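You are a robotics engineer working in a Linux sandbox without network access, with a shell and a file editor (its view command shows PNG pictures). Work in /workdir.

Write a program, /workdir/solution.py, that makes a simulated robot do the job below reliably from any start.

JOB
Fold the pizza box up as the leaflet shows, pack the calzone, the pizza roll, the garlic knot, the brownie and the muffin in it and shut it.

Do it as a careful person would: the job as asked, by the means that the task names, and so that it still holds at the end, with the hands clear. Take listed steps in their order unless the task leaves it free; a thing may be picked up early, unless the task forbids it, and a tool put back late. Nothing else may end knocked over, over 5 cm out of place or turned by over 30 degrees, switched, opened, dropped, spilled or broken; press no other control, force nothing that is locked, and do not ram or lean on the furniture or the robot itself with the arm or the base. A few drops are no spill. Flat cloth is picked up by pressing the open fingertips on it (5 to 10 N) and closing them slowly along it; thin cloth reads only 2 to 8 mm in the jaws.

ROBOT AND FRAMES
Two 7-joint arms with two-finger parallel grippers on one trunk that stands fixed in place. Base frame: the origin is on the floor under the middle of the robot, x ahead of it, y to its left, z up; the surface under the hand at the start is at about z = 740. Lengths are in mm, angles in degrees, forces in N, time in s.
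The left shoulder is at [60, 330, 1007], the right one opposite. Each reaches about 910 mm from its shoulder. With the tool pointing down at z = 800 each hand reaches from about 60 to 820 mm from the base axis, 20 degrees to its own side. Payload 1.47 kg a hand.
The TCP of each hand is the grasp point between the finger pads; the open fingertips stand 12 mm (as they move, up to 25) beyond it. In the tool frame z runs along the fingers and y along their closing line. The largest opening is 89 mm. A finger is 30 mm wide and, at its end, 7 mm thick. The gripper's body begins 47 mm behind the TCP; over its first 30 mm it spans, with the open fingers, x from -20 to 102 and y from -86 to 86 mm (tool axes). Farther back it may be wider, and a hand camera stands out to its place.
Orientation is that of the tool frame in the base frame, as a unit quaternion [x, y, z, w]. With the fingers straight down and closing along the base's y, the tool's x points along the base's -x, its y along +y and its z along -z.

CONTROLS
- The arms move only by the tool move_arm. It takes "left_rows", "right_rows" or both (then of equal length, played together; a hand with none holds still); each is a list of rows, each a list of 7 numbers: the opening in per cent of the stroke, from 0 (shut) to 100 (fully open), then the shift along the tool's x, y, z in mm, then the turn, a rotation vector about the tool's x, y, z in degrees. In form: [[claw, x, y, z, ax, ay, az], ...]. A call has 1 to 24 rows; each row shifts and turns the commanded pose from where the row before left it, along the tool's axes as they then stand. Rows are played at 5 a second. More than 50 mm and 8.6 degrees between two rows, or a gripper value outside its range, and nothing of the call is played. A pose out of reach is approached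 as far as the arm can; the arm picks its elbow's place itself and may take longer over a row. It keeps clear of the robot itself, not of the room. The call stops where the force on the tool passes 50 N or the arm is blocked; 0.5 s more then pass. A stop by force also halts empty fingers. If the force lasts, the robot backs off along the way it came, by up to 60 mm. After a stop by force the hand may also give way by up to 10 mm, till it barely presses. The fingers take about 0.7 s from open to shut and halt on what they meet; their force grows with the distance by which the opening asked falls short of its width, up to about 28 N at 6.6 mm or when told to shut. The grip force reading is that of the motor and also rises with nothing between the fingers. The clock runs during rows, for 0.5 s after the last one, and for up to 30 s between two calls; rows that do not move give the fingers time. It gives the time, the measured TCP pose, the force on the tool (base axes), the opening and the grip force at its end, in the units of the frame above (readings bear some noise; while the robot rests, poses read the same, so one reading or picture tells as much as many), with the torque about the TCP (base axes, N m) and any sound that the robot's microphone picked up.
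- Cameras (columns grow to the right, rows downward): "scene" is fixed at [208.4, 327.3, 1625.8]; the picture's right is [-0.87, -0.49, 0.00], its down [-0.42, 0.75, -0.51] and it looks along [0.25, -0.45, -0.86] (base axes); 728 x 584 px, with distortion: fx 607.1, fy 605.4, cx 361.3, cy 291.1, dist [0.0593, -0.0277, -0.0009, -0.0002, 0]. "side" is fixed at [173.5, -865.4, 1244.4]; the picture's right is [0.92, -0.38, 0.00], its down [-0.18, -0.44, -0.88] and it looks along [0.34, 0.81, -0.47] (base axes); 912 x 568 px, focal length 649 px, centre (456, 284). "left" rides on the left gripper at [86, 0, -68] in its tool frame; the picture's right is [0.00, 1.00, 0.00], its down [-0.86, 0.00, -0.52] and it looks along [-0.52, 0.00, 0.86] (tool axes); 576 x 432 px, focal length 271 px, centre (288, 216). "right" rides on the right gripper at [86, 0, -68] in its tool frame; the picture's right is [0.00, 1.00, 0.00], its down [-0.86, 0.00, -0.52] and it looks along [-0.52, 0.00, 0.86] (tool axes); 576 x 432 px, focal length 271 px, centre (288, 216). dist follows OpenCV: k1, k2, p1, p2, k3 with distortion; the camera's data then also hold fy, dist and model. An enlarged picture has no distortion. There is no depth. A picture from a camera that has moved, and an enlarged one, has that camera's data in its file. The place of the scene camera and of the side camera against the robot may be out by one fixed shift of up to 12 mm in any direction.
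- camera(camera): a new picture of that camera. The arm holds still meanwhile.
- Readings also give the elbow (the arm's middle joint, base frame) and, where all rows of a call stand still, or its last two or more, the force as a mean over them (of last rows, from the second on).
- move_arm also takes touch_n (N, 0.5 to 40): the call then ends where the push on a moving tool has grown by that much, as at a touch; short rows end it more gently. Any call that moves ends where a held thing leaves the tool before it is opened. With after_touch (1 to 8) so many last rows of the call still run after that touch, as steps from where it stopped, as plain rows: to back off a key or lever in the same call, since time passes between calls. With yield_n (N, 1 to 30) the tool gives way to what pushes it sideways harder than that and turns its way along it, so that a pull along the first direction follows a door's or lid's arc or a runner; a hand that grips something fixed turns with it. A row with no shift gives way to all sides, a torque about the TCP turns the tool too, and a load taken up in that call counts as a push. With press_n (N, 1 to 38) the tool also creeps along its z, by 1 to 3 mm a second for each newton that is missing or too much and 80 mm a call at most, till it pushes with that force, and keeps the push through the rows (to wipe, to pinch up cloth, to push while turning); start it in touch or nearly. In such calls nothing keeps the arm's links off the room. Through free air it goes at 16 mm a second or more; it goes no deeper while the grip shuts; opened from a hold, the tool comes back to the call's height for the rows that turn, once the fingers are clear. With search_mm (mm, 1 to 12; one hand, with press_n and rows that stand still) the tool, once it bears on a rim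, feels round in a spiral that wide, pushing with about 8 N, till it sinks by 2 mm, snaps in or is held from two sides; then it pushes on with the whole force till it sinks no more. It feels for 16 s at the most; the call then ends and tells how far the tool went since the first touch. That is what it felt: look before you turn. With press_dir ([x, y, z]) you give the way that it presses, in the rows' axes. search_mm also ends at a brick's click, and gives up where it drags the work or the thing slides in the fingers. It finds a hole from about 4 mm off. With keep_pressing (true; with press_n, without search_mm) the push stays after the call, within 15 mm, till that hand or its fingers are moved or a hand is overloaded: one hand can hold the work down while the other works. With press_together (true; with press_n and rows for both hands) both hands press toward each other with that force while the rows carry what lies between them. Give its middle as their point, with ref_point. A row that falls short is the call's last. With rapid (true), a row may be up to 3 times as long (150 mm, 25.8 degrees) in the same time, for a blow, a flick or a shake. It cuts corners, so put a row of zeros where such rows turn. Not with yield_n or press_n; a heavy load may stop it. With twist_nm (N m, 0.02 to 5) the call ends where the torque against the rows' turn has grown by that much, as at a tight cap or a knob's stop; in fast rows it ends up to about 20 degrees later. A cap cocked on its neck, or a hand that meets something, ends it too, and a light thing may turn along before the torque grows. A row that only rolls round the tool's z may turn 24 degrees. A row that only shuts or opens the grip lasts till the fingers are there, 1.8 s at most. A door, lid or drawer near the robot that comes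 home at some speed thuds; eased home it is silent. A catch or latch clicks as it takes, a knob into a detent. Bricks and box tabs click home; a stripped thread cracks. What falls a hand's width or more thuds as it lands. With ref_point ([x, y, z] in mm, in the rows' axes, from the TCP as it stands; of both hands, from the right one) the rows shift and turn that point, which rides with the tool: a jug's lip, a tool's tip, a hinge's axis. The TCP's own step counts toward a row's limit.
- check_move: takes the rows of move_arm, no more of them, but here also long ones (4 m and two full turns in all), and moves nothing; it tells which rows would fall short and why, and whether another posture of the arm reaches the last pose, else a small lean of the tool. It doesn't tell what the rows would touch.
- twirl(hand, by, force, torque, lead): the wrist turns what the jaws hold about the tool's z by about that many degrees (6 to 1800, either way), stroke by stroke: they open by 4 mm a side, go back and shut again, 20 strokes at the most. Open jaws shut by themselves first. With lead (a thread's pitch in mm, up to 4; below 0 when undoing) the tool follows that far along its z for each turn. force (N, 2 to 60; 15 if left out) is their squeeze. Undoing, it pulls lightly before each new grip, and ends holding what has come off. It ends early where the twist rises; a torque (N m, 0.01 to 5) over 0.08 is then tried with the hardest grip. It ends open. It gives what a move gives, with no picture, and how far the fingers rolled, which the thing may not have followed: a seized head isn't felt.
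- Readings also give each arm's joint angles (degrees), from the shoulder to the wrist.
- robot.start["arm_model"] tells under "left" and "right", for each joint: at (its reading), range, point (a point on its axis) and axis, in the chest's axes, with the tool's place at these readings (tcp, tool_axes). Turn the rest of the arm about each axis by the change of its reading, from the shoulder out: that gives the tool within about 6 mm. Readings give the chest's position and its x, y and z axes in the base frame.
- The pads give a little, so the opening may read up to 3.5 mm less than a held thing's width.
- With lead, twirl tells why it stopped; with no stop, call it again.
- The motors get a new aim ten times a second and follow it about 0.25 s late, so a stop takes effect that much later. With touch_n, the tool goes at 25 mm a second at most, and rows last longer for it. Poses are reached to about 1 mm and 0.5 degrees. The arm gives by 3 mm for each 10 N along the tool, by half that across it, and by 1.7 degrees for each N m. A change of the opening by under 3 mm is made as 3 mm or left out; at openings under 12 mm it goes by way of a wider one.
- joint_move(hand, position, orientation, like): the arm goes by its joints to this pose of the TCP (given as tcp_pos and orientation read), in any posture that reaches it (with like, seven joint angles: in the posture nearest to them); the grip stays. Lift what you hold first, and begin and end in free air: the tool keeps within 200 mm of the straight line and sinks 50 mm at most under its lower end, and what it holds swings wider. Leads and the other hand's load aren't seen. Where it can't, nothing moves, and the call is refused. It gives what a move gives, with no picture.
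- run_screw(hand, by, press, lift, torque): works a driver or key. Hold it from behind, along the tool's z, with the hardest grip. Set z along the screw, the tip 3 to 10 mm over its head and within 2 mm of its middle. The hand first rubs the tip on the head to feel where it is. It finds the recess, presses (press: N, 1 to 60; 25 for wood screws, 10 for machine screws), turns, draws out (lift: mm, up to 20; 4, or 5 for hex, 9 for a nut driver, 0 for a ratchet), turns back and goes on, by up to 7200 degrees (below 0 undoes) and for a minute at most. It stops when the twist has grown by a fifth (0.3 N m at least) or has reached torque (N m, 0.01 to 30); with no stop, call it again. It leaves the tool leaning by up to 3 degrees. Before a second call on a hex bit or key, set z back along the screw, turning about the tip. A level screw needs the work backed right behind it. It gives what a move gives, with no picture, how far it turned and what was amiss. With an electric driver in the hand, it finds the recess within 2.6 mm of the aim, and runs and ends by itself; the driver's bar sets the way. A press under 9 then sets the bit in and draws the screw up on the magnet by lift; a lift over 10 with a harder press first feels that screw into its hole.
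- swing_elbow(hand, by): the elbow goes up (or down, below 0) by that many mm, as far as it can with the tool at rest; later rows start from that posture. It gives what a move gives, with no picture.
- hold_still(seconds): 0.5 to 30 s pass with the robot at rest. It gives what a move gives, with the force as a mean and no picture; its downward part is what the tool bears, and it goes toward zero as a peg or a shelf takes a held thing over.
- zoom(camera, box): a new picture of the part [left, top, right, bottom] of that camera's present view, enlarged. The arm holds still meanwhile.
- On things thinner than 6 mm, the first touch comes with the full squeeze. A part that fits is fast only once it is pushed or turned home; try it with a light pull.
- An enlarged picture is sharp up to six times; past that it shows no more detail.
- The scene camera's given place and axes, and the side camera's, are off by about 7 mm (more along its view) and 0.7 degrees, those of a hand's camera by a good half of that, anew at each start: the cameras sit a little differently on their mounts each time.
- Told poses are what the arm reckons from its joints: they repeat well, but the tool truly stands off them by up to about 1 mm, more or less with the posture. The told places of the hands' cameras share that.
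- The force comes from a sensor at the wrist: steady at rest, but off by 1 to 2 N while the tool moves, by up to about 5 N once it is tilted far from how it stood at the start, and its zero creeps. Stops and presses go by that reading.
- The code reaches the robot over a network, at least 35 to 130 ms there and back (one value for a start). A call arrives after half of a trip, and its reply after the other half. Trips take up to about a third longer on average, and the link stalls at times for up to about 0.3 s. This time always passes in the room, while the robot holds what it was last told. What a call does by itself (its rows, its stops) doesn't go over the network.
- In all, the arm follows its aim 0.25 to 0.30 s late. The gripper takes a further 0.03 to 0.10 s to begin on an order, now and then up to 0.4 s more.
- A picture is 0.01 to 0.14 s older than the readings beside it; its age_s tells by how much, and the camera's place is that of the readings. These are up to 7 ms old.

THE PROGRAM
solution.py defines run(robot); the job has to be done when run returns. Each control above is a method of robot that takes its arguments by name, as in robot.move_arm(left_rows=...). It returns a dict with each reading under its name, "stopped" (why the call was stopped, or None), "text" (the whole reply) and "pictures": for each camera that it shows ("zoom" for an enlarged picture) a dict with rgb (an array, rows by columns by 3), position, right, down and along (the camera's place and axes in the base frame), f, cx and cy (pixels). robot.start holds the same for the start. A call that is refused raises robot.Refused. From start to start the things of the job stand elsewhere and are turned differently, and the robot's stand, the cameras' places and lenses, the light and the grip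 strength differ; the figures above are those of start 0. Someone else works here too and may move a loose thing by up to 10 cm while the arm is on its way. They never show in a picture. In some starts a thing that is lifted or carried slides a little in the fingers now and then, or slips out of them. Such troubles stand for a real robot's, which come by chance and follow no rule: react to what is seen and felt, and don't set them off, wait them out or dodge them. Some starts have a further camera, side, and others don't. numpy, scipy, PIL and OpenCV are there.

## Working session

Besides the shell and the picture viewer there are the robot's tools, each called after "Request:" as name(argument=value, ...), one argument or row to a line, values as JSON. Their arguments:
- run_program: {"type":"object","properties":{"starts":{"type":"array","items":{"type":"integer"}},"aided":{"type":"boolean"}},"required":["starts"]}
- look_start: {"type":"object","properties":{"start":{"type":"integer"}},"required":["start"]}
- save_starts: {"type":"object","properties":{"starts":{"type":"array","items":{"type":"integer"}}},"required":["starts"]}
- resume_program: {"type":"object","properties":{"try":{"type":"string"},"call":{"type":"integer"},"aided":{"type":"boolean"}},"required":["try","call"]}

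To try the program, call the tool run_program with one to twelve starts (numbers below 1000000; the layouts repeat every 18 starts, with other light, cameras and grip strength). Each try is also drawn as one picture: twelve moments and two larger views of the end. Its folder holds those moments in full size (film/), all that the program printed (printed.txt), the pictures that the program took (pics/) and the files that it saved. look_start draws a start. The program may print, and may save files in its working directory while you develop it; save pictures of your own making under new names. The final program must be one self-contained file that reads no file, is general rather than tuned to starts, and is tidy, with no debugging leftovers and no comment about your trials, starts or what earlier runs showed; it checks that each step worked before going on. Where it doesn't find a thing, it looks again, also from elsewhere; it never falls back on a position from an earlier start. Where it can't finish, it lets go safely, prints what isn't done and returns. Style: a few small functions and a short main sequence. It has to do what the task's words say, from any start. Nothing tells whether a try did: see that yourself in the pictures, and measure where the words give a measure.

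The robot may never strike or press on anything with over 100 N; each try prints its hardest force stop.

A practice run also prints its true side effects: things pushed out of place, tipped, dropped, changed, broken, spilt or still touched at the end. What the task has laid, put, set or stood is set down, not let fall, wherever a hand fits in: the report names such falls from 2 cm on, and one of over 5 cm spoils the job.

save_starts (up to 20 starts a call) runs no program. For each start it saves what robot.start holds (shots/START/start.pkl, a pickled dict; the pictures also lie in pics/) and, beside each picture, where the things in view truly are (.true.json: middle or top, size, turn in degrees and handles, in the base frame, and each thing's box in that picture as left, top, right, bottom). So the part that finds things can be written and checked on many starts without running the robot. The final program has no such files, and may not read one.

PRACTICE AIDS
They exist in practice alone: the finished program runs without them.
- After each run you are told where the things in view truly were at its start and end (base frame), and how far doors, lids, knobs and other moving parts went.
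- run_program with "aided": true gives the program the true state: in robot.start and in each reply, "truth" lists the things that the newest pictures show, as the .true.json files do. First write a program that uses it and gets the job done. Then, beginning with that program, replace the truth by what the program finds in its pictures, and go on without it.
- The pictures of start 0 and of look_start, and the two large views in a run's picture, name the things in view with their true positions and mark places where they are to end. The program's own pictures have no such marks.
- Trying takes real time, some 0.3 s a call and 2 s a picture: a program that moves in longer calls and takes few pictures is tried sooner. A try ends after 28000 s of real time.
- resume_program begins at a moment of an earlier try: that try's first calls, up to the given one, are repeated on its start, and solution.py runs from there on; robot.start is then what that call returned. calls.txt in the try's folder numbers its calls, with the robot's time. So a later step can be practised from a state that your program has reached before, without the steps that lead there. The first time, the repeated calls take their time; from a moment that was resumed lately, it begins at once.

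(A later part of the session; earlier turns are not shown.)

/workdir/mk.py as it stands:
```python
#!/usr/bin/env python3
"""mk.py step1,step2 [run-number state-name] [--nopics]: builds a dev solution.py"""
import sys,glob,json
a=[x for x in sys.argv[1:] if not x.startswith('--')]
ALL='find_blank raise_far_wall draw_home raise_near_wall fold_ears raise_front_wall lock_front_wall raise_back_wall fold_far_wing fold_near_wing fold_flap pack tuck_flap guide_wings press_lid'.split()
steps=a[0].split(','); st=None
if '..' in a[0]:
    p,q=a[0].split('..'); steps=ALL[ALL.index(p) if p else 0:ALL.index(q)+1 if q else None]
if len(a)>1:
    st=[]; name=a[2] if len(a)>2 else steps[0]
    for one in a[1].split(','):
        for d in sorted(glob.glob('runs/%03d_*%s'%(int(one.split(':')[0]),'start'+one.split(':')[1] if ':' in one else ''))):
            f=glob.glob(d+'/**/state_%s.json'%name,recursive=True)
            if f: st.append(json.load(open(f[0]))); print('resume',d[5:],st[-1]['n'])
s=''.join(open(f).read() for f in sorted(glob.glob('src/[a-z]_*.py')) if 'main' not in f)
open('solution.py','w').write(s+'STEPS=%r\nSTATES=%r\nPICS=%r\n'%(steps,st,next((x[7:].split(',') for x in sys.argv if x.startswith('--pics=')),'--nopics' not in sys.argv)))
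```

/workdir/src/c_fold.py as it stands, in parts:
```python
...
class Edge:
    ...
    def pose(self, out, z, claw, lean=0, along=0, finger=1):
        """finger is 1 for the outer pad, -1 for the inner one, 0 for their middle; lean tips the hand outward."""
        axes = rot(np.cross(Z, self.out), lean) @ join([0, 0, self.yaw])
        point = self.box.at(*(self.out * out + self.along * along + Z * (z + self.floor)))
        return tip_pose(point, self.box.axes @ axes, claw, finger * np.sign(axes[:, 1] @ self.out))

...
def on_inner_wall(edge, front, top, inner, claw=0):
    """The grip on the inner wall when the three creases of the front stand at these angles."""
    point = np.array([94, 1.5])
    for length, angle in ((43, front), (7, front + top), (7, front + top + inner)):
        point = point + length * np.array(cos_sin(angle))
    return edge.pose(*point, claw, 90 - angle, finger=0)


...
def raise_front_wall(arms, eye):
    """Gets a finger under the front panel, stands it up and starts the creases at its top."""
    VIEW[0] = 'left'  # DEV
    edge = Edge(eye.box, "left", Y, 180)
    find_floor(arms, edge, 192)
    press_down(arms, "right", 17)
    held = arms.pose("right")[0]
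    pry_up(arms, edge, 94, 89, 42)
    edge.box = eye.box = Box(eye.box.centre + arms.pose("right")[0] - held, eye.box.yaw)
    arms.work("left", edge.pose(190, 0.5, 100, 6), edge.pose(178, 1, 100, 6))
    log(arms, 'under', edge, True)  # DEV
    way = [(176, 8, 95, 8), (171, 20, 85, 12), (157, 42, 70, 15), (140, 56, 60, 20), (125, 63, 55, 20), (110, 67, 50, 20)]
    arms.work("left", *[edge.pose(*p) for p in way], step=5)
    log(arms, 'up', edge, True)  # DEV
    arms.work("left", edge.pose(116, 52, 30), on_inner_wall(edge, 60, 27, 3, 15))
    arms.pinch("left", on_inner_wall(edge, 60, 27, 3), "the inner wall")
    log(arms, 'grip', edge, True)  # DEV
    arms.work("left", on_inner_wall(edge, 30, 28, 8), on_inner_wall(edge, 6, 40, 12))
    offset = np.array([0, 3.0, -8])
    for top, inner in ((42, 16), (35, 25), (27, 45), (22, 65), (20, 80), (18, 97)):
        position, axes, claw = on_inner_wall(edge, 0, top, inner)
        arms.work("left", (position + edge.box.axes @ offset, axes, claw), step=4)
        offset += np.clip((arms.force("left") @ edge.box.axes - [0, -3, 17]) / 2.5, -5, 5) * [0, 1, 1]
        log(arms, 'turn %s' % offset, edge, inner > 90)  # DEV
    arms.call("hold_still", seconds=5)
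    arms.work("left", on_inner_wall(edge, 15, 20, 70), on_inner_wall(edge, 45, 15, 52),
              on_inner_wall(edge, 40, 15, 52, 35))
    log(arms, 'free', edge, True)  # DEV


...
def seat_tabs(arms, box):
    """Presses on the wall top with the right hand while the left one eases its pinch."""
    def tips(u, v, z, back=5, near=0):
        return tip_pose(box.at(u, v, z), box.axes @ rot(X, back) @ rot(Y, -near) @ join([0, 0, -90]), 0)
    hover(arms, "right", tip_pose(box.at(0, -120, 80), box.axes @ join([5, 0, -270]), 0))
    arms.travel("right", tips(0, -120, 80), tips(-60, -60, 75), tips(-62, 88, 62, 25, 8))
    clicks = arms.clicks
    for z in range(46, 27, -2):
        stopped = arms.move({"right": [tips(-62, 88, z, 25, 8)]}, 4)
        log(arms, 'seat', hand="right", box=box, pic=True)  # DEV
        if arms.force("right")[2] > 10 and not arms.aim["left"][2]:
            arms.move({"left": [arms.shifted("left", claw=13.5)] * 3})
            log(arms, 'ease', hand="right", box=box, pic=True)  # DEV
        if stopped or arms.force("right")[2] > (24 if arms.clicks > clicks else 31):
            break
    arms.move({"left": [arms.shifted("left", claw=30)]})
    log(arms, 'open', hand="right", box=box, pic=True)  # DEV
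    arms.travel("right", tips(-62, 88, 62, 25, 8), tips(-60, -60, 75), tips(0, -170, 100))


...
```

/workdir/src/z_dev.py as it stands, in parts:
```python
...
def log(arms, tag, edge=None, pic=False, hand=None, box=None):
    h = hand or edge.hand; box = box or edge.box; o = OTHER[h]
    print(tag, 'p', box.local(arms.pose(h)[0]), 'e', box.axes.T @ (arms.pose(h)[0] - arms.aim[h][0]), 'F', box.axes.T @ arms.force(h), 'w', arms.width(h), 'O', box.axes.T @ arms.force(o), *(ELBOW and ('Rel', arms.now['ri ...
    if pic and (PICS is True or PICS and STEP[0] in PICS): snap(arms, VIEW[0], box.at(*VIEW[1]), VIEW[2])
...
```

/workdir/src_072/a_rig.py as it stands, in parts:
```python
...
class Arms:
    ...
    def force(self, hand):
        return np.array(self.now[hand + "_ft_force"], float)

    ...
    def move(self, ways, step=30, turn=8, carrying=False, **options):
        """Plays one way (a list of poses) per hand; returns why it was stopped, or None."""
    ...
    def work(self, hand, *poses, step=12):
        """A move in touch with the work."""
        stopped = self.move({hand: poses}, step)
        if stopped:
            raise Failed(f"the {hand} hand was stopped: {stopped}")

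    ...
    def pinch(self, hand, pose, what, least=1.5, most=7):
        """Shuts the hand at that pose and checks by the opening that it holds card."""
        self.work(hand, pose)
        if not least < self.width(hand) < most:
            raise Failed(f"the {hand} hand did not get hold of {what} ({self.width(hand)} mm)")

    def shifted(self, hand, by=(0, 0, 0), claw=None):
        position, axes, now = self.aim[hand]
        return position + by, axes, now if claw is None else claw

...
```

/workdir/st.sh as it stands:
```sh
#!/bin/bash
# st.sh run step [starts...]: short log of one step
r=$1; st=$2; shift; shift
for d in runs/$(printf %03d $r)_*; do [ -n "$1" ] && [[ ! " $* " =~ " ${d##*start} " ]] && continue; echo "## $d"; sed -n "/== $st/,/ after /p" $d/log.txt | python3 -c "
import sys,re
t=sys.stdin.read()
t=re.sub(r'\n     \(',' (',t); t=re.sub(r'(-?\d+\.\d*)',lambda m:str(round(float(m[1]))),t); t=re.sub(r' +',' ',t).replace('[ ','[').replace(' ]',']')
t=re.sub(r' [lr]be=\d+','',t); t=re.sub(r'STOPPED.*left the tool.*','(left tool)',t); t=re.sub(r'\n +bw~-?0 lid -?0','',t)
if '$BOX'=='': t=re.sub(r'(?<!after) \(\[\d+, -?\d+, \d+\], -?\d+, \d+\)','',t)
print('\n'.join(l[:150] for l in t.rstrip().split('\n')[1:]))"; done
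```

```bash
cd /workdir; BOX=1 ./st.sh 74 raise_front 40 44 54 | grep -v "^arc"; tail -8 runs/074_start57/calls.txt | cut -c1-400; BOX=1 ./st.sh 72 raise_front 57 | grep -v "^arc"
```

```text
## runs/074_start40
pried p [-1 166 62] e [-1 0 0] F [0 0 0] w 53 O [-2 -3 22]
under p [0 141 17] e [0 6 -1] F [-1 10 1] w 89 O [-2 -4 22]
up p [1 98 99] e [1 1 2] F [0 2 1] w 45 O [-2 -4 22]
grip p [0 115 79] e [0 0 1] F [2 1 0] w 3 O [-2 -4 22]
turn [0 5 -10] p [0 161 32] e [0 -1 7] F [-4 3 11] w 3 O [-2 -4 22]
turn [0 6 -11] p [0 161 32] e [0 -3 9] F [-5 0 14] w 3 O [-1 -4 21]
turn [0 8 -11] p [1 155 34] e [1 -5 10] F [-4 0 17] w 3 O [-2 -4 22]
turn [0 8 -11] p [1 147 35] e [1 -6 10] F [-2 -2 17] w 3 O [-1 -3 22]
turn [0 9 -11] p [1 139 35] e [1 -7 11] F [-2 -2 19] w 3 O [-2 -3 22]
turn [0 9 -10] p [1 131 32] e [1 -8 10] F [1 -3 18] w 3 O [-2 -3 22]
free p [1 121 65] e [1 -1 -1] F [0 2 1] w 31 O [-1 -3 21]
 after ([432, -158, 741], 175, 0) iw=61 wt=16 fw=19 lfe=81 rfe=82 rs=78
## runs/074_start44
pried p [0 166 62] e [0 0 0] F [0 0 0] w 54 O [-2 -4 23]
under p [0 141 17] e [0 6 -1] F [-1 9 1] w 89 O [-1 -3 22]
up p [1 98 99] e [1 1 2] F [0 3 2] w 45 O [-1 -4 22]
grip p [0 117 79] e [0 1 2] F [1 4 3] w 6 O [-1 -4 22]
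turn [0 8 -4] p [4 164 40] e [4 2 14] F [-4 9 26] w 3 O [-1 -5 21]
turn [0 9 -4] p [4 163 40] e [4 -3 12] F [1 0 17] w 4 O [-1 -5 21]
turn [0 9 -4] p [5 156 44] e [5 -6 14] F [1 -2 18] w 4 O [0 -5 21]
turn [0 8 -3] p [5 144 48] e [5 -10 15] F [2 -6 20] w 4 O [0 -4 21]
turn [0 6 -2] p [5 134 48] e [5 -12 15] F [4 -9 18] w 4 O [-1 -4 22]
turn [0 3 -2] p [4 125 44] e [4 -11 14] F [4 -8 19] w 3 O [-1 -2 21]
free p [0 122 66] e [0 0 0] F [0 0 1] w 31 O [-1 -2 22]
 after ([430, -159, 741], 176, 0) iw=34 wt=45 fw=12 lfe=81 rfe=81 rs=79
## runs/074_start54
pried p [0 167 63] e [0 2 1] F [0 0 0] w 53 O [-1 -3 22]
under p [0 142 18] e [0 6 0] F [-1 8 0] w 89 O [-1 -4 22]
up p [0 99 100] e [0 2 2] F [1 2 1] w 44 O [-1 -3 22]
grip p [0 117 79] e [0 1 1] F [0 1 1] w 3 O [-1 -3 22]
turn [0 5 -10] p [0 162 33] e [0 0 7] F [-3 2 12] w 3 O [-1 -4 21]
turn [0 6 -11] p [0 161 33] e [0 -2 9] F [-3 1 15] w 3 O [-1 -3 21]
turn [0 7 -11] p [1 155 35] e [1 -5 10] F [-4 -2 15] w 3 O [0 -3 21]
turn [0 7 -11] p [1 147 37] e [1 -5 12] F [-4 -1 18] w 3 O [0 -3 21]
turn [0 7 -11] p [1 139 36] e [1 -7 11] F [-1 -4 16] w 3 O [-1 -3 21]
turn [0 7 -11] p [1 130 33] e [1 -7 11] F [-1 -4 18] w 3 O [0 -3 21]
free p [-1 123 67] e [-1 1 1] F [0 0 -1] w 31 O [-1 -2 22]
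 after ([431, -160, 741], 175, 0) iw=60 wt=14 fw=18 rfe=82 lfe=81 rs=78
103 189.9 s move_arm
104 191.3 s move_arm
105 193.4 s move_arm
106 198.5 s move_arm
107 200.1 s move_arm
108 201.2 s move_arm
109 203.3 s move_arm
110 203.4 s camera
## runs/072_start57
pried p [0 166 63] e [0 1 0] F [0 1 0] w 52 O [-2 -4 23]
under p [1 142 18] e [1 7 -2] F [-1 11 2] w 89 O [-1 -4 22]
up p [0 98 99] e [0 1 1] F [-1 3 1] w 44 O [-2 -4 22]
grip p [-1 116 79] e [-1 0 0] F [0 0 0] w 3 O [-2 -4 22]
turn [0 5 -11] p [1 161 32] e [1 -1 5] F [-3 1 9] w 3 O [-1 -4 22]
turn [0 5 -13] p [1 161 32] e [1 -2 8] F [-5 -1 12] w 3 O [-1 -4 22]
turn [0 6 -13] p [1 155 34] e [1 -4 11] F [-6 -1 17] w 3 O [-1 -4 21]
turn [0 7 -13] p [1 147 35] e [1 -4 11] F [-5 -1 18] w 3 O [-1 -3 21]
turn [0 8 -12] p [1 140 35] e [1 -5 10] F [-5 -2 18] w 3 O [-1 -3 21]
turn [0 7 -12] p [1 132 32] e [1 -6 10] F [-3 -4 18] w 3 O [-1 -3 21]
free p [0 123 67] e [0 1 0] F [0 0 0] w 31 O [-1 -2 21]
 after ([431, -158, 741], 175, 0) iw=62 wt=12 fw=20 rfe=82 lfe=81 rs=77
```

View /workdir/runs/074_start57/film.png

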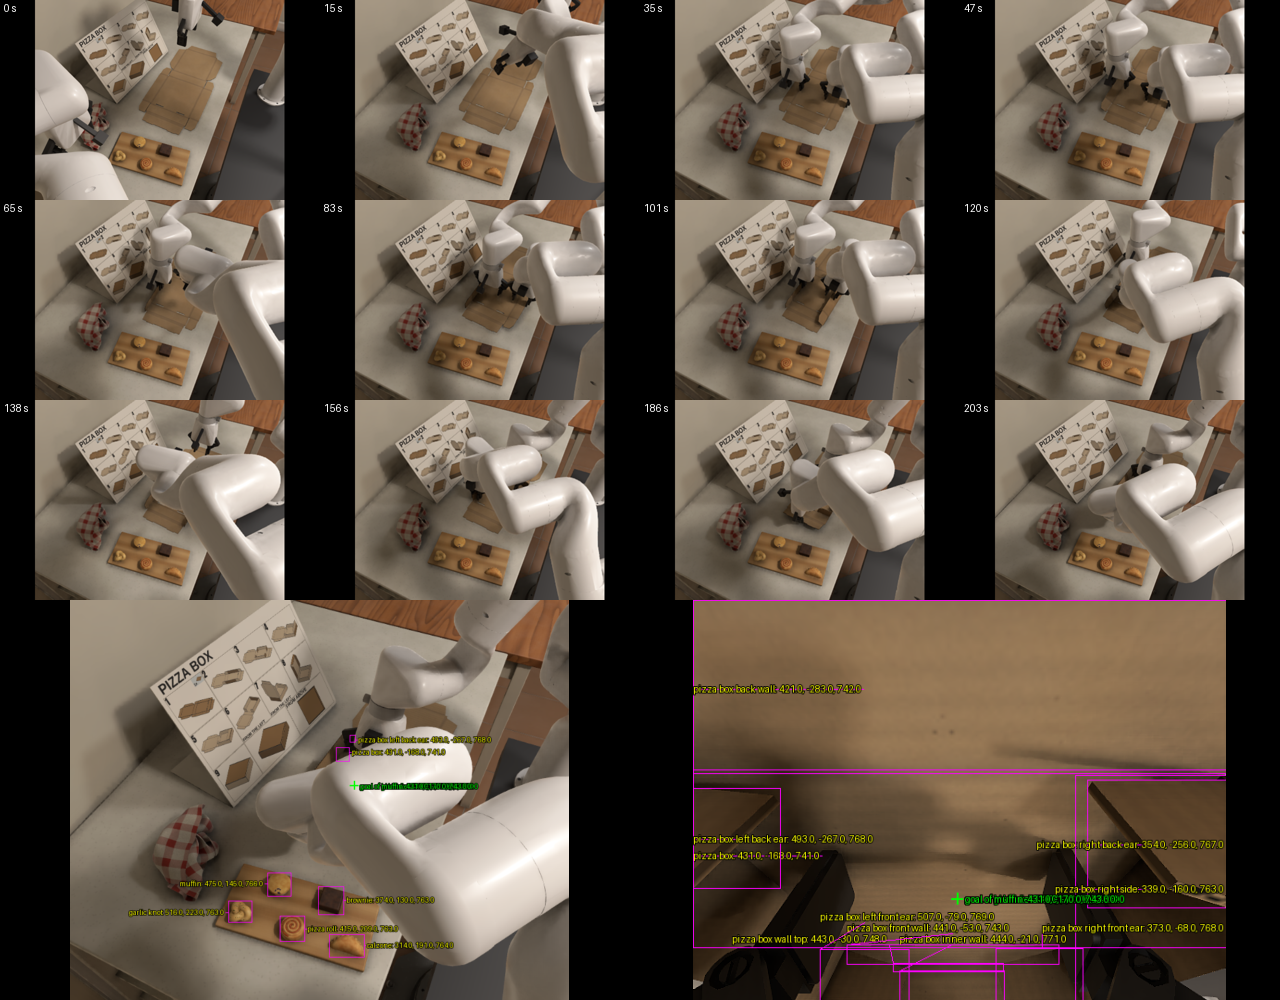

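```bash
cd /workdir; python3 - <<'E'
p='src/c_fold.py'; s=open(p).read()
s=s.replace('''    arms.work("left", edge.pose(116, 52, 30), on_inner_wall(edge, 60, 27, 3, 15))
    arms.pinch("left", on_inner_wall(edge, 60, 27, 3), "the inner wall")
    log(arms, 'grip', edge, True)  # DEV
    arms.work("left", on_inner_wall(edge, 30, 28, 8), on_inner_wall(edge, 6, 40, 12))
''','''    arms.work("left", on_inner_wall(edge, 70, 2, 1, 25))
    arms.pinch("left", on_inner_wall(edge, 70, 2, 1), "the inner wall")
    log(arms, 'grip', edge, True)  # DEV
    arms.work("left", on_inner_wall(edge, 55, 24, 6), on_inner_wall(edge, 30, 28, 8))
    log(arms, 'half', edge, True)  # DEV
    arms.work("left", on_inner_wall(edge, 6, 40, 12))
    log(arms, 'low', edge, True)  # DEV
''')
a=s.index('    for z in range(46, 27, -2):'); b=s.index('    arms.move({"left": [arms.shifted("left", claw=30)]})')
s=s[:a]+'''    for z in np.arange(45, 27, -1.5):
        stopped = arms.move({"right": [tips(-62, 88, z, 25, 8)]}, 4)
        log(arms, 'seat', hand="right", box=box, pic=False)  # DEV
        if stopped or arms.force("right")[2] > 27:
            break
    for claw in (13.5, 0) * 3:
        if arms.clicks == clicks:
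            arms.move({"left": [arms.shifted("left", claw=claw)] * 3})
            log(arms, 'ease', hand="right", box=box, pic=True)  # DEV
'''+s[b:]
open(p,'w').write(s)
E
./mk.py .. --pics=raise_front_wall,lock_front_wall
```

```text
(no output)
```

Request:
run_program(
  starts=[44,54,57,19,20,23],
  aided=true,
)

```text
start 44: the program ran to its end; ended at 199 s after 112 calls; force stops 0; side effects: pizza box is still touched; pizza box inner is still touched; picture: runs/075_start44/film.png
truly, at the start (base frame, mm): pizza box middle [516.0, -141.0, 741.0], turned 166.0 degrees; calzone middle [330.0, 195.0, 764.0], turned -92.0 degrees; pizza box inside top [516.0, -142.0, 743.0], turned 166.0 degrees; pizza roll middle [432.0, 194.0, 763.0], turned -92.0 degrees; garlic knot middle [534.0, 190.0, 763.0], turned -92.0 degrees; brownie middle [378.0, 124.0, 763.0], turned -92.0 degrees; muffin middle [480.0, 120.0, 766.0], turned -92.0 degrees; pizza box front wall middle [544.0, -28.0, 741.0], turned to -0.0 degrees (shut 90.0, open 0.0); pizza box right side middle [409.0, -115.0, 741.0], turned to 0.0 degrees (shut 90.0, open 0.0); pizza box wall top middle [549.0, -4.0, 741.0], turned to 0.0 degrees (shut 90.0, open 0.0); pizza box right front ear middle [437.0, 0.0, 741.0], turned to -0.0 degrees (shut 90.0, open 0.0); pizza box inner wall middle [555.0, 20.0, 741.0], turned to 0.0 degrees (shut 90.0, open 0.0); pizza box left side middle [624.0, -167.0, 741.0], turned to 0.0 degrees (shut 90.0, open 0.0); pizza box back wall middle [489.0, -253.0, 741.0], turned to -0.0 degrees (shut 90.0, open 0.0); pizza box left front ear middle [651.0, -53.0, 741.0], turned to -0.0 degrees (shut 90.0, open 0.0); pizza box right back ear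 middle [381.0, -226.0, 741.0], turned to 0.0 degrees (shut 90.0, open 0.0)
truly, at the end (base frame, mm): pizza box middle [429.0, -160.0, 741.0], turned 175.0 degrees; calzone middle [330.0, 195.0, 764.0], turned -92.0 degrees; pizza box inside top [429.0, -162.0, 743.0], turned 175.0 degrees; pizza roll middle [432.0, 194.0, 763.0], turned -92.0 degrees; garlic knot middle [534.0, 190.0, 763.0], turned -92.0 degrees; brownie middle [378.0, 124.0, 763.0], turned -92.0 degrees; muffin middle [480.0, 120.0, 766.0], turned -92.0 degrees; pizza box inner wall middle [441.0, -40.0, 789.0], turned to 9.2 degrees (shut 90.0, open 0.0); pizza box wall top middle [441.0, -30.0, 766.0], turned to 74.3 degrees (shut 90.0, open 0.0); pizza box back wall middle [419.0, -276.0, 741.0], turned to 0.2 degrees (shut 90.0, open 0.0); pizza box front wall middle [440.0, -48.0, 752.0], turned to 30.0 degrees (shut 90.0, open 0.0); pizza box right back ear middle [352.0, -248.0, 767.0], turned to 81.2 degrees (shut 90.0, open 0.0); pizza box left back ear middle [490.0, -261.0, 767.0], turned to 81.0 degrees (shut 90.0, open 0.0); pizza box left front ear middle [505.0, -72.0, 768.0], turned to 80.7 degrees (shut 90.0, open 0.0); pizza box right front ear middle [372.0, -60.0, 768.0], turned to 81.2 degrees (shut 90.0, open 0.0); pizza box right side middle [337.0, -152.0, 763.0], turned to 79.3 degrees (shut 90.0, open 0.0)
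truly, parts that move: pizza box front wall turns from 90 (shut) to 0 (open) degrees: -0 at the start, -0 to 44.3 on the way, 30 at the end; pizza box right side turns from 90 (shut) to 0 (open) degrees: 0 at the start, 0 to 137.4 on the way, 79.3 at the end; pizza box wall top turns from 90 (shut) to 0 (open) degrees: 0 at the start, 0 to 74.3 on the way, 74.3 at the end; pizza box right front ear turns from 90 (shut) to 0 (open) degrees: -0 at the start, -4.2 to 158.2 on the way, 81.2 at the end; pizza box inner wall turns from 90 (shut) to 0 (open) degrees: 0 at the start, -1.4 to 14.2 on the way, 9.2 at the end; pizza box left side turns from 90 (shut) to 0 (open) degrees: 0 at the start, 0 to 135.9 on the way, 78.8 at the end; pizza box back wall turns from 90 (shut) to 0 (open) degrees: -0 at the start, -0.2 to 0.4 on the way, 0.2 at the end; pizza box left front ear turns from 90 (shut) to 0 (open) degrees: -0 at the start, -3.1 to 157.2 on the way, 80.7 at the end
FAILED raise_front_wall the left hand did not get hold of the inner wall (9.0 mm)

start 54: the program ran to its end; ended at 558 s after 303 calls; force stops 0; side effects: none; picture: runs/075_start54/film.png
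truly, at the start (base frame, mm): pizza box middle [493.0, -127.0, 741.0], turned 166.0 degrees; calzone middle [305.0, 168.0, 764.0], turned -72.0 degrees; pizza box inside top [493.0, -129.0, 743.0], turned 166.0 degrees; pizza roll middle [401.0, 203.0, 763.0], turned -72.0 degrees; garlic knot middle [498.0, 234.0, 763.0], turned -72.0 degrees; brownie middle [375.0, 119.0, 763.0], turned -72.0 degrees; muffin middle [472.0, 150.0, 766.0], turned -72.0 degrees; pizza box left side middle [601.0, -154.0, 741.0], turned to 0.0 degrees (shut 90.0, open 0.0); pizza box left back ear middle [572.0, -265.0, 741.0], turned to 0.0 degrees (shut 90.0, open 0.0); pizza box back wall middle [465.0, -239.0, 741.0], turned to -0.0 degrees (shut 90.0, open 0.0); pizza box leaflet middle [764.0, -239.0, 873.0], turned -97.0 degrees; pizza box left front ear middle [629.0, -39.0, 741.0], turned to -0.0 degrees (shut 90.0, open 0.0); pizza box front wall middle [521.0, -15.0, 741.0], turned to -0.0 degrees (shut 90.0, open 0.0); pizza box right side middle [386.0, -100.0, 741.0], turned to 0.0 degrees (shut 90.0, open 0.0); pizza box wall top middle [527.0, 10.0, 741.0], turned to 0.0 degrees (shut 90.0, open 0.0); pizza box left lid wing middle [536.0, -374.0, 741.0], turned to 0.0 degrees (shut 90.0, open 0.0)
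truly, at the end (base frame, mm): pizza box middle [439.0, -75.0, 741.0], turned 174.0 degrees; calzone middle [435.0, -75.0, 755.0], turned -95.0 degrees; pizza box inside top [439.0, -76.0, 743.0], turned 174.0 degrees; pizza roll middle [383.0, -114.0, 754.0], turned -78.0 degrees; garlic knot middle [481.0, -125.0, 754.0], turned -80.0 degrees; brownie middle [395.0, -33.0, 754.0], turned -96.0 degrees; muffin middle [493.0, -43.0, 757.0], turned -79.0 degrees; pizza box wall top middle [449.0, 16.0, 785.0], turned to 75.4 degrees (shut 90.0, open 0.0); pizza box lid middle [439.0, -79.0, 783.0], turned to 90.6 degrees (shut 90.0, open 0.0); pizza box left back ear middle [494.0, -172.0, 763.0], turned to 90.0 degrees (shut 90.0, open 0.0); pizza box left lid wing middle [524.0, -86.0, 766.0], turned to 87.4 degrees (shut 90.0, open 0.0); pizza box inner wall middle [448.0, 12.0, 765.0], turned to 103.4 degrees (shut 90.0, open 0.0); pizza box left side middle [528.0, -84.0, 763.0], turned to 89.1 degrees (shut 90.0, open 0.0); pizza box front wall middle [449.0, 19.0, 763.0], turned to 89.5 degrees (shut 90.0, open 0.0); pizza box left front ear middle [511.0, 9.0, 763.0], turned to 89.6 degrees (shut 90.0, open 0.0); pizza box right lid wing middle [354.0, -68.0, 766.0], turned to 87.4 degrees (shut 90.0, open 0.0)
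truly, parts that move: pizza box left side turns from 90 (shut) to 0 (open) degrees: 0 at the start, 0 to 135.8 on the way, 89.1 at the end; pizza box left back ear turns from 90 (shut) to 0 (open) degrees: 0 at the start, -2.8 to 159.5 on the way, 90 at the end; pizza box back wall turns from 90 (shut) to 0 (open) degrees: -0 at the start, -0.1 to 90.6 on the way, 90.3 at the end; pizza box left front ear turns from 90 (shut) to 0 (open) degrees: -0 at the start, -2.9 to 157.7 on the way, 89.6 at the end; pizza box front wall turns from 90 (shut) to 0 (open) degrees: -0 at the start, -0.3 to 90.7 on the way, 89.5 at the end; pizza box right side turns from 90 (shut) to 0 (open) degrees: 0 at the start, 0 to 136.1 on the way, 89.1 at the end; pizza box wall top turns from 90 (shut) to 0 (open) degrees: 0 at the start, 0 to 80.8 on the way, 75.4 at the end; pizza box left lid wing turns from 90 (shut) to 0 (open) degrees: 0 at the start, -0.1 to 115.5 on the way, 87.4 at the end
== end call 303 t 558.3

start 57: the program ran to its end; ended at 523 s after 280 calls; force stops 0; side effects: calzone was let fall 3 cm into its place; picture: runs/075_start57/film.png
truly, at the start (base frame, mm): pizza box middle [438.0, -147.0, 741.0], turned 179.0 degrees; calzone middle [314.0, 191.0, 764.0], turned -82.0 degrees; pizza box inside top [438.0, -149.0, 743.0], turned 179.0 degrees; pizza roll middle [415.0, 209.0, 763.0], turned -82.0 degrees; garlic knot middle [516.0, 223.0, 763.0], turned -82.0 degrees; brownie middle [374.0, 130.0, 763.0], turned -82.0 degrees; muffin middle [475.0, 145.0, 766.0], turned -82.0 degrees; dishtowel middle [677.0, 156.0, 768.0], its own corners [[634.0, 176.0, 741.0], [664.0, 237.0, 766.0], [632.0, 220.0, 768.0], [717.0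, 38.0, 754.0]], 16% lying open; bread board middle [420.0, 173.0, 746.0], turned -82.0 degrees; pizza box back wall middle [437.0, -263.0, 741.0], turned to -0.0 degrees (shut 90.0, open 0.0); pizza box right side middle [328.0, -146.0, 741.0], turned to 0.0 degrees (shut 90.0, open 0.0); pizza box left side middle [549.0, -149.0, 741.0], turned to 0.0 degrees (shut 90.0, open 0.0); pizza box front wall middle [440.0, -31.0, 741.0], turned to -0.0 degrees (shut 90.0, open 0.0); pizza box right back ear middle [326.0, -261.0, 741.0], turned to 0.0 degrees (shut 90.0, open 0.0); pizza box left back ear middle [547.0, -264.0, 741.0], turned to 0.0 degrees (shut 90.0, open 0.0); pizza box wall top middle [440.0, -7.0, 741.0], turned to 0.0 degrees (shut 90.0, open 0.0)
truly, at the end (base frame, mm): pizza box middle [442.0, -103.0, 741.0], turned -164.0 degrees; calzone middle [358.0, 68.0, 751.0], turned 142.0 degrees; pizza box inside top [443.0, -105.0, 743.0], turned -164.0 degrees; pizza roll middle [415.0, 209.0, 763.0], turned -82.0 degrees; garlic knot middle [516.0, 223.0, 763.0], turned -82.0 degrees; brownie middle [374.0, 130.0, 763.0], turned -82.0 degrees; muffin middle [475.0, 145.0, 766.0], turned -82.0 degrees; pizza box front wall middle [417.0, -13.0, 763.0], turned to 89.5 degrees (shut 90.0, open 0.0); pizza box wall top middle [417.0, -16.0, 785.0], turned to 76.7 degrees (shut 90.0, open 0.0); pizza box inner wall middle [418.0, -19.0, 765.0], turned to 102.0 degrees (shut 90.0, open 0.0); bread board middle [420.0, 173.0, 746.0], turned -82.0 degrees; pizza box lid flap middle [523.0, -386.0, 852.0], turned to 68.5 degrees (shut 90.0, open 0.0); pizza box left front ear middle [477.0, 1.0, 764.0], turned to 89.5 degrees (shut 90.0, open 0.0); pizza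 box lid middle [501.0, -309.0, 797.0], turned to -0.7 degrees (shut 90.0, open 0.0); pizza box left lid wing middle [589.0, -280.0, 812.0], turned to 59.9 degrees (shut 90.0, open 0.0); pizza box right lid wing middle [411.0, -331.0, 812.0], turned to 60.0 degrees (shut 90.0, open 0.0)
truly, parts that move: pizza box back wall turns from 90 (shut) to 0 (open) degrees: -0 at the start, -0.1 to 25.5 on the way, 25.5 at the end; pizza box right side turns from 90 (shut) to 0 (open) degrees: 0 at the start, 0 to 136.4 on the way, 88.6 at the end; pizza box left side turns from 90 (shut) to 0 (open) degrees: 0 at the start, 0 to 134.1 on the way, 88.6 at the end; pizza box front wall turns from 90 (shut) to 0 (open) degrees: -0 at the start, -0.3 to 90.7 on the way, 89.5 at the end; pizza box right back ear turns from 90 (shut) to 0 (open) degrees: 0 at the start, -2.9 to 157.1 on the way, 81.9 at the end; pizza box left back ear turns from 90 (shut) to 0 (open) degrees: 0 at the start, -0.1 to 158.9 on the way, 81.2 at the end; pizza box wall top turns from 90 (shut) to 0 (open) degrees: 0 at the start, 0 to 80.6 on the way, 76.7 at the end; pizza box right lid wing turns from 90 (shut) to 0 (open) degrees: 0 at the start, -0.4 to 104.9 on the way, 60 at the end
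FAILED pack the calzone is not in the box

start 19: the program ran to its end; ended at 571 s after 320 calls; force stops 0; side effects: brownie broken; pizza roll broken; picture: runs/075_start19/film.png
truly, at the start (base frame, mm): pizza box middle [458.0, -161.0, 741.0], turned 176.0 degrees; calzone middle [328.0, 196.0, 764.0], turned -84.0 degrees; pizza box inside top [458.0, -162.0, 743.0], turned 176.0 degrees; pizza roll middle [429.0, 211.0, 763.0], turned -84.0 degrees; garlic knot middle [530.0, 222.0, 763.0], turned -84.0 degrees; brownie middle [386.0, 134.0, 763.0], turned -84.0 degrees; muffin middle [487.0, 145.0, 766.0], turned -84.0 degrees; pizza box front wall middle [465.0, -45.0, 741.0], turned to -0.0 degrees (shut 90.0, open 0.0); bread board middle [433.0, 175.0, 746.0], turned -84.0 degrees; pizza box wall top middle [467.0, -20.0, 741.0], turned to 0.0 degrees (shut 90.0, open 0.0); pizza box right side middle [347.0, -154.0, 741.0], turned to 0.0 degrees (shut 90.0, open 0.0); pizza box inner wall middle [468.0, 4.0, 741.0], turned to 0.0 degrees (shut 90.0, open 0.0); pizza box right front ear middle [355.0, -36.0, 741.0], turned to -0.0 degrees (shut 90.0, open 0.0); pizza box left side middle [568.0, -168.0, 741.0], turned to 0.0 degrees (shut 90.0, open 0.0); pizza box left front ear middle [576.0, -50.0, 741.0], turned to -0.0 degrees (shut 90.0, open 0.0); pizza box back wall middle [450.0, -276.0, 741.0], turned to -0.0 degrees (shut 90.0, open 0.0)
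truly, at the end (base frame, mm): pizza box middle [433.0, -75.0, 741.0], turned 174.0 degrees; calzone middle [431.0, -74.0, 755.0], turned -96.0 degrees; pizza box inside top [432.0, -76.0, 743.0], turned 174.0 degrees; pizza roll middle [381.0, -113.0, 754.0], turned -90.0 degrees; garlic knot middle [477.0, -123.0, 754.0], turned -88.0 degrees; brownie middle [391.0, -31.0, 754.0], turned -96.0 degrees; muffin middle [486.0, -41.0, 757.0], turned -90.0 degrees; pizza box wall top middle [442.0, 16.0, 785.0], turned to 74.7 degrees (shut 90.0, open 0.0); pizza box lid middle [432.0, -79.0, 781.0], turned to 91.6 degrees (shut 90.0, open 0.0); pizza box left back ear middle [488.0, -171.0, 763.0], turned to 90.0 degrees (shut 90.0, open 0.0); pizza box inner wall middle [441.0, 12.0, 765.0], turned to 104.0 degrees (shut 90.0, open 0.0); pizza box left lid wing middle [517.0, -85.0, 764.0], turned to 87.4 degrees (shut 90.0, open 0.0); pizza box left side middle [521.0, -83.0, 763.0], turned to 89.2 degrees (shut 90.0, open 0.0); pizza box front wall middle [442.0, 19.0, 763.0], turned to 89.6 degrees (shut 90.0, open 0.0); pizza box left front ear middle [504.0, 10.0, 763.0], turned to 89.6 degrees (shut 90.0, open 0.0); pizza box right lid wing middle [348.0, -68.0, 764.0], turned to 87.4 degrees (shut 90.0, open 0.0)
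truly, parts that move: pizza box front wall turns from 90 (shut) to 0 (open) degrees: -0 at the start, -0.3 to 90.7 on the way, 89.6 at the end; pizza box wall top turns from 90 (shut) to 0 (open) degrees: 0 at the start, 0 to 80.5 on the way, 74.7 at the end; pizza box right side turns from 90 (shut) to 0 (open) degrees: 0 at the start, 0 to 136.7 on the way, 88.4 at the end; pizza box inner wall turns from 90 (shut) to 0 (open) degrees: 0 at the start, -3 to 131.2 on the way, 104 at the end; pizza box right front ear turns from 90 (shut) to 0 (open) degrees: -0 at the start, -3.2 to 156.4 on the way, 89.6 at the end; pizza box left side turns from 90 (shut) to 0 (open) degrees: 0 at the start, 0 to 135.9 on the way, 89.2 at the end; pizza box left front ear turns from 90 (shut) to 0 (open) degrees: -0 at the start, -3.1 to 157.6 on the way, 89.6 at the end; pizza box back wall turns from 90 (shut) to 0 (open) degrees: -0 at the start, -0.1 to 90.6 on the way, 90.3 at the end
== end call 320 t 570.6

start 20: the program ran to its end; ended at 187 s after 112 calls; force stops 0; side effects: pizza box is still touched; pizza box inner is still touched; picture: runs/075_start20/film.png
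truly, at the start (base frame, mm): pizza box middle [448.0, -166.0, 741.0], turned 153.0 degrees; calzone middle [325.0, 188.0, 764.0], turned -87.0 degrees; pizza box inside top [448.0, -167.0, 743.0], turned 153.0 degrees; pizza roll middle [426.0, 196.0, 763.0], turned -87.0 degrees; garlic knot middle [528.0, 200.0, 763.0], turned -87.0 degrees; brownie middle [379.0, 121.0, 763.0], turned -87.0 degrees; muffin middle [481.0, 126.0, 766.0], turned -87.0 degrees; pizza box front wall middle [500.0, -62.0, 741.0], turned to -0.0 degrees (shut 90.0, open 0.0); pizza box wall top middle [512.0, -40.0, 741.0], turned to 0.0 degrees (shut 90.0, open 0.0); pizza box right front ear middle [403.0, -11.0, 741.0], turned to -0.0 degrees (shut 90.0, open 0.0); pizza box inner wall middle [523.0, -18.0, 741.0], turned to 0.0 degrees (shut 90.0, open 0.0); pizza box right side middle [350.0, -116.0, 741.0], turned to 0.0 degrees (shut 90.0, open 0.0); pizza box left front ear middle [600.0, -110.0, 741.0], turned to -0.0 degrees (shut 90.0, open 0.0); pizza box left side middle [547.0, -215.0, 741.0], turned to 0.0 degrees (shut 90.0, open 0.0); pizza box back wall middle [397.0, -269.0, 741.0], turned to -0.0 degrees (shut 90.0, open 0.0); pizza box right back ear middle [298.0, -219.0, 741.0], turned to 0.0 degrees (shut 90.0, open 0.0)
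truly, at the end (base frame, mm): pizza box middle [430.0, -156.0, 741.0], turned 174.0 degrees; calzone middle [325.0, 188.0, 764.0], turned -87.0 degrees; pizza box inside top [430.0, -158.0, 743.0], turned 174.0 degrees; pizza roll middle [426.0, 196.0, 763.0], turned -87.0 degrees; garlic knot middle [528.0, 200.0, 763.0], turned -87.0 degrees; brownie middle [379.0, 121.0, 763.0], turned -87.0 degrees; muffin middle [481.0, 126.0, 766.0], turned -87.0 degrees; pizza box inner wall middle [442.0, -35.0, 791.0], turned to 7.9 degrees (shut 90.0, open 0.0); pizza box wall top middle [443.0, -27.0, 768.0], turned to 70.7 degrees (shut 90.0, open 0.0); pizza box back wall middle [419.0, -271.0, 741.0], turned to 0.2 degrees (shut 90.0, open 0.0); pizza box front wall middle [441.0, -44.0, 753.0], turned to 32.2 degrees (shut 90.0, open 0.0); pizza box right back ear middle [352.0, -244.0, 767.0], turned to 80.3 degrees (shut 90.0, open 0.0); pizza box left back ear middle [490.0, -257.0, 767.0], turned to 80.6 degrees (shut 90.0, open 0.0); pizza box left front ear middle [506.0, -69.0, 768.0], turned to 81.4 degrees (shut 90.0, open 0.0); pizza box right front ear middle [373.0, -56.0, 768.0], turned to 82.2 degrees (shut 90.0, open 0.0); pizza box right side middle [337.0, -147.0, 763.0], turned to 78.8 degrees (shut 90.0, open 0.0)
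truly, parts that move: pizza box front wall turns from 90 (shut) to 0 (open) degrees: -0 at the start, -0 to 48 on the way, 32.2 at the end; pizza box wall top turns from 90 (shut) to 0 (open) degrees: 0 at the start, 0 to 70.7 on the way, 70.7 at the end; pizza box right front ear turns from 90 (shut) to 0 (open) degrees: -0 at the start, -3.5 to 159.6 on the way, 82.2 at the end; pizza box inner wall turns from 90 (shut) to 0 (open) degrees: 0 at the start, -1.5 to 13.9 on the way, 7.9 at the end; pizza box right side turns from 90 (shut) to 0 (open) degrees: 0 at the start, 0 to 136.9 on the way, 78.8 at the end; pizza box left front ear turns from 90 (shut) to 0 (open) degrees: -0 at the start, -3.5 to 159.2 on the way, 81.4 at the end; pizza box left side turns from 90 (shut) to 0 (open) degrees: 0 at the start, 0 to 136.1 on the way, 78.7 at the end; pizza box back wall turns from 90 (shut) to 0 (open) degrees: -0 at the start, -0.1 to 0.3 on the way, 0.2 at the end
FAILED raise_front_wall the left hand did not get hold of the inner wall (10.1 mm)

start 23: the program ran to its end; ended at 563 s after 307 calls; force stops 0; side effects: pizza roll broken; muffin broken; picture: runs/075_start23/film.png
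truly, at the start (base frame, mm): pizza box middle [374.0, -173.0, 741.0], turned 171.0 degrees; calzone middle [301.0, 192.0, 764.0], turned -83.0 degrees; pizza box inside top [374.0, -175.0, 743.0], turned 171.0 degrees; pizza roll middle [402.0, 209.0, 763.0], turned -83.0 degrees; garlic knot middle [503.0, 222.0, 763.0], turned -83.0 degrees; brownie middle [361.0, 131.0, 763.0], turned -83.0 degrees; muffin middle [462.0, 144.0, 766.0], turned -83.0 degrees; pizza box left side middle [484.0, -191.0, 741.0], turned to 0.0 degrees (shut 90.0, open 0.0); pizza box left front ear middle [503.0, -75.0, 741.0], turned to -0.0 degrees (shut 90.0, open 0.0); pizza box front wall middle [393.0, -59.0, 741.0], turned to -0.0 degrees (shut 90.0, open 0.0); pizza box wall top middle [397.0, -34.0, 741.0], turned to 0.0 degrees (shut 90.0, open 0.0); pizza box inner wall middle [401.0, -10.0, 741.0], turned to 0.0 degrees (shut 90.0, open 0.0); pizza box left back ear middle [465.0, -304.0, 741.0], turned to 0.0 degrees (shut 90.0, open 0.0); bread board middle [407.0, 173.0, 746.0], turned -83.0 degrees; pizza box back wall middle [356.0, -287.0, 741.0], turned to -0.0 degrees (shut 90.0, open 0.0); pizza box right side middle [265.0, -155.0, 741.0], turned to 0.0 degrees (shut 90.0, open 0.0)
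truly, at the end (base frame, mm): pizza box middle [438.0, -75.0, 741.0], turned 175.0 degrees; calzone middle [435.0, -74.0, 755.0], turned -94.0 degrees; pizza box inside top [438.0, -76.0, 743.0], turned 175.0 degrees; pizza roll middle [386.0, -114.0, 754.0], turned -87.0 degrees; garlic knot middle [481.0, -122.0, 754.0], turned -87.0 degrees; brownie middle [392.0, -32.0, 754.0], turned -94.0 degrees; muffin middle [487.0, -39.0, 757.0], turned -87.0 degrees; pizza box wall top middle [446.0, 16.0, 785.0], turned to 76.4 degrees (shut 90.0, open 0.0); pizza box lid middle [437.0, -79.0, 782.0], turned to 91.3 degrees (shut 90.0, open 0.0); pizza box left back ear middle [495.0, -171.0, 763.0], turned to 90.0 degrees (shut 90.0, open 0.0); pizza box left lid wing middle [523.0, -85.0, 765.0], turned to 87.4 degrees (shut 90.0, open 0.0); pizza box left side middle [527.0, -83.0, 763.0], turned to 89.2 degrees (shut 90.0, open 0.0); pizza box inner wall middle [446.0, 12.0, 765.0], turned to 102.3 degrees (shut 90.0, open 0.0); pizza box front wall middle [446.0, 19.0, 763.0], turned to 89.5 degrees (shut 90.0, open 0.0); pizza box leaflet middle [739.0, -234.0, 873.0], turned -98.0 degrees; pizza box left front ear middle [508.0, 10.0, 763.0], turned to 89.6 degrees (shut 90.0, open 0.0)
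truly, parts that move: pizza box left side turns from 90 (shut) to 0 (open) degrees: 0 at the start, 0 to 135.6 on the way, 89.2 at the end; pizza box left front ear turns from 90 (shut) to 0 (open) degrees: -0 at the start, -2.5 to 158.5 on the way, 89.6 at the end; pizza box front wall turns from 90 (shut) to 0 (open) degrees: -0 at the start, -0.3 to 90.7 on the way, 89.5 at the end; pizza box wall top turns from 90 (shut) to 0 (open) degrees: 0 at the start, 0 to 81.8 on the way, 76.4 at the end; pizza box inner wall turns from 90 (shut) to 0 (open) degrees: 0 at the start, -4.4 to 126.5 on the way, 102.3 at the end; pizza box left back ear turns from 90 (shut) to 0 (open) degrees: 0 at the start, -2.5 to 159.1 on the way, 90 at the end; pizza box back wall turns from 90 (shut) to 0 (open) degrees: -0 at the start, -0.5 to 89.4 on the way, 89.4 at the end; pizza box right side turns from 90 (shut) to 0 (open) degrees: 0 at the start, 0 to 136.3 on the way, 88.5 at the end
== end call 307 t 563.1
```

```bash
cd /workdir; ./st.sh 75 raise_front 44 20 54 | grep -v "^arc"; ./st.sh 75 lock_front 54 57 19 23 | grep -E "^##|ease|SOUND|after|down|pinch"
```

```text
## runs/075_start20
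pried p [0 166 62] e [0 0 0] F [0 0 0] w 53 O [-3 -5 23] wt=9 rfe=82 lfe=82 rs=79
under p [1 142 17] e [1 7 -1] F [-1 9 1] w 89 O [-3 -5 22] wt=8 lfe=81 rfe=82 rs=79
up p [1 99 98] e [1 2 1] F [0 3 2] w 45 O [-2 -5 22] iw=11 wt=52 fw=48 lfe=81 rfe=82 rs=79
FAILED raise_front_wall the left hand did not get hold of the inner wall (10 mm)
 after ([430, -156, 741], 174, 0) iw=8 wt=71 fw=32 lfe=81 rfe=82 rs=79
## runs/075_start44
pried p [0 165 62] e [0 0 0] F [0 0 0] w 53 O [-2 -4 23] wt=10 rfe=81 lfe=81 rs=79
under p [1 141 17] e [1 6 -1] F [-1 9 1] w 89 O [-1 -4 22] wt=9 lfe=81 rfe=81 rs=79
up p [1 98 98] e [1 1 1] F [1 3 1] w 45 O [-1 -4 22] iw=11 wt=58 fw=44 lfe=81 rfe=81 rs=79
FAILED raise_front_wall the left hand did not get hold of the inner wall (9 mm)
 after ([429, -160, 741], 175, 0) iw=9 wt=74 fw=30 lfe=81 rfe=81 rs=79
## runs/075_start54
pried p [-1 166 62] e [-1 0 0] F [0 0 -1] w 53 O [-2 -4 23] wt=8 rfe=82 rs=78 lfe=81
under p [0 143 18] e [0 8 -1] F [-1 11 0] w 89 O [-2 -4 22] wt=7 rfe=82 lfe=81 rs=78
up p [0 98 98] e [0 0 1] F [1 2 0] w 44 O [-2 -5 22] iw=6 wt=21 fw=68 rfe=83 lfe=83 rs=78
grip p [0 122 81] e [0 2 1] F [-1 3 0] w 3 O [-2 -5 22] iw=-5 wt=8 fw=70 rfe=84 lfe=83 rs=77
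half p [0 149 61] e [0 1 3] F [0 2 3] w 3 O [-2 -5 22] iw=8 wt=24 fw=34 rfe=82 lfe=81 rs=77
low p [1 160 42] e [1 2 4] F [-2 5 6] w 3 O [-2 -5 22] iw=14 wt=32 fw=11 rfe=82 lfe=81 rs=77
turn [0 5 -10] p [1 162 33] e [1 0 8] F [-4 3 11] w 3 O [-1 -5 21]
turn [0 8 -11] p [1 162 33] e [1 -2 10] F [-5 2 16] w 3 O [-1 -5 21]
turn [0 8 -11] p [1 156 35] e [1 -4 11] F [-4 -2 15] w 3 O [-1 -4 22]
turn [0 8 -11] p [1 148 37] e [1 -5 12] F [-5 -2 17] w 3 O [-1 -4 21]
turn [0 9 -11] p [1 140 36] e [1 -6 11] F [-3 -2 17] w 3 O [-1 -4 21]
turn [0 8 -11] p [1 132 33] e [1 -7 12] F [-1 -4 17] w 3 O [-1 -4 21] iw=99 wt=16 rfe=82 lfe=81 rs=77
free p [-1 122 66] e [-1 0 0] F [0 0 0] w 31 O [-2 -4 22] iw=58 wt=17 fw=20 rfe=82 lfe=81 rs=77
 after ([432, -158, 741], 175, 0) iw=58 wt=17 fw=20 rfe=82 lfe=81 rs=77
## runs/075_start19
pinch p [51 90 41] e [-1 -6 3] F [0 -7 6] w 16 O [-1 -2 22] lfe=90 wt=34 iw=131 fw=91 ls=90 rs=90
down p [51 90 38] e [-1 -1 6] F [-7 4 17] w 9 O [-1 -2 22] lfe=90 wt=58 iw=121 fw=91 ls=90 rs=90
ease p [-64 80 69] e [1 3 5] F [-5 -3 21] w 0 O [0 -1 0] lfe=90 rfe=90 wt=72 iw=99 fw=89 rs=89 ls=89
ease p [-64 80 69] e [2 2 6] F [-4 -4 21] w 0 O [0 3 0] lfe=90 rfe=90 wt=71 iw=110 fw=90 rs=89 ls=89
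ease p [-63 80 68] e [2 2 5] F [-3 -3 18] w 0 O [1 1 0] lfe=90 rfe=90 wt=77 iw=102 fw=90 rs=88 ls=88
ease p [-63 80 68] e [2 2 4] F [-3 -4 18] w 0 O [1 2 0] lfe=90 rfe=90 wt=78 iw=102 fw=90 rs=88 ls=88
ease p [-63 80 68] e [2 2 4] F [-2 -2 16] w 0 O [0 0 0] lfe=90 rfe=90 wt=80 iw=99 fw=89 rs=89 ls=89
SOUND ['heard: click, click']
ease p [-63 80 68] e [2 2 4] F [-2 -3 16] w 0 O [1 3 0] lfe=90 rfe=90 wt=80 iw=100 fw=90 rs=89 ls=89
 after ([432, -158, 742], 174, 0) lfe=90 wt=80 iw=98 fw=89 ls=89 rfe=90
## runs/075_start23
pinch p [50 94 37] e [-2 -2 0] F [-2 -2 1] w 12 O [0 3 15] lfe=90 wt=49 iw=126 fw=91 rs=89 ls=89
down p [52 92 36] e [0 1 5] F [-5 5 10] w 9 O [0 1 14] lfe=90 wt=58 iw=121 fw=91 rs=90 ls=90
ease p [-65 78 70] e [1 1 13] F [-2 -1 25] w 0 O [-1 -1 0] lfe=90 rfe=90 wt=70 iw=106 fw=90 rs=88 ls=88
ease p [-65 78 70] e [1 0 13] F [-2 -2 25] w 0 O [-2 1 0] lfe=90 rfe=90 wt=71 iw=109 fw=90 rs=88 ls=88
SOUND ['heard: click, click']
ease p [-65 78 68] e [0 1 12] F [-2 -2 23] w 0 O [0 -1 -1] lfe=90 rfe=90 wt=82 iw=97 fw=89 rs=89 ls=89
 after ([434, -163, 742], 175, 0) lfe=90 wt=82 iw=97 fw=89 ls=89 rfe=90
## runs/075_start54
pinch p [52 93 40] e [0 -3 3] F [-1 -3 6] w 14 O [-1 -2 22] lfe=90 wt=41 iw=128 fw=91 rs=89 ls=89
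down p [52 93 38] e [0 2 6] F [-6 6 16] w 9 O [0 -2 22] lfe=90 wt=58 iw=121 fw=91 ls=90 rs=90
ease p [-64 81 69] e [1 4 6] F [-6 -3 26] w 0 O [0 -1 -1] lfe=90 rfe=90 wt=70 iw=106 fw=90 rs=89 ls=89
ease p [-64 80 68] e [2 3 6] F [-6 -5 25] w 0 O [1 0 -1] lfe=90 rfe=90 wt=73 iw=107 fw=90 rs=88 ls=88
SOUND ['heard: click, click']
ease p [-64 81 68] e [2 3 5] F [-4 -3 21] w 0 O [0 0 -1] lfe=90 rfe=90 wt=81 iw=98 fw=89 rs=89 ls=89
 after ([435, -159, 742], 174, 0) lfe=90 wt=81 iw=98 fw=89 ls=89 rfe=90
## runs/075_start57
pinch p [52 94 41] e [0 -2 3] F [-2 -2 7] w 14 O [-1 -2 22] lfe=90 wt=41 iw=128 fw=91 ls=90 rs=90
down p [52 94 39] e [0 2 8] F [-8 8 18] w 9 O [0 -2 21] lfe=90 wt=58 iw=121 fw=91 ls=90 rs=90
ease p [-64 81 68] e [2 3 6] F [-7 -5 25] w 0 O [0 -2 1] lfe=90 rfe=90 wt=72 iw=100 fw=89 rs=89 ls=89
ease p [-63 80 69] e [2 2 6] F [-6 -6 25] w 0 O [1 1 2] lfe=90 rfe=90 wt=71 iw=109 fw=90 rs=89 ls=89
SOUND ['heard: click, click']
ease p [-63 80 68] e [3 3 5] F [-4 -3 19] w 0 O [0 1 0] lfe=90 rfe=90 wt=81 iw=98 fw=89 rs=89 ls=89
 after ([436, -158, 742], 175, 0) lfe=90 wt=81 iw=98 fw=89 ls=89 rfe=90
```

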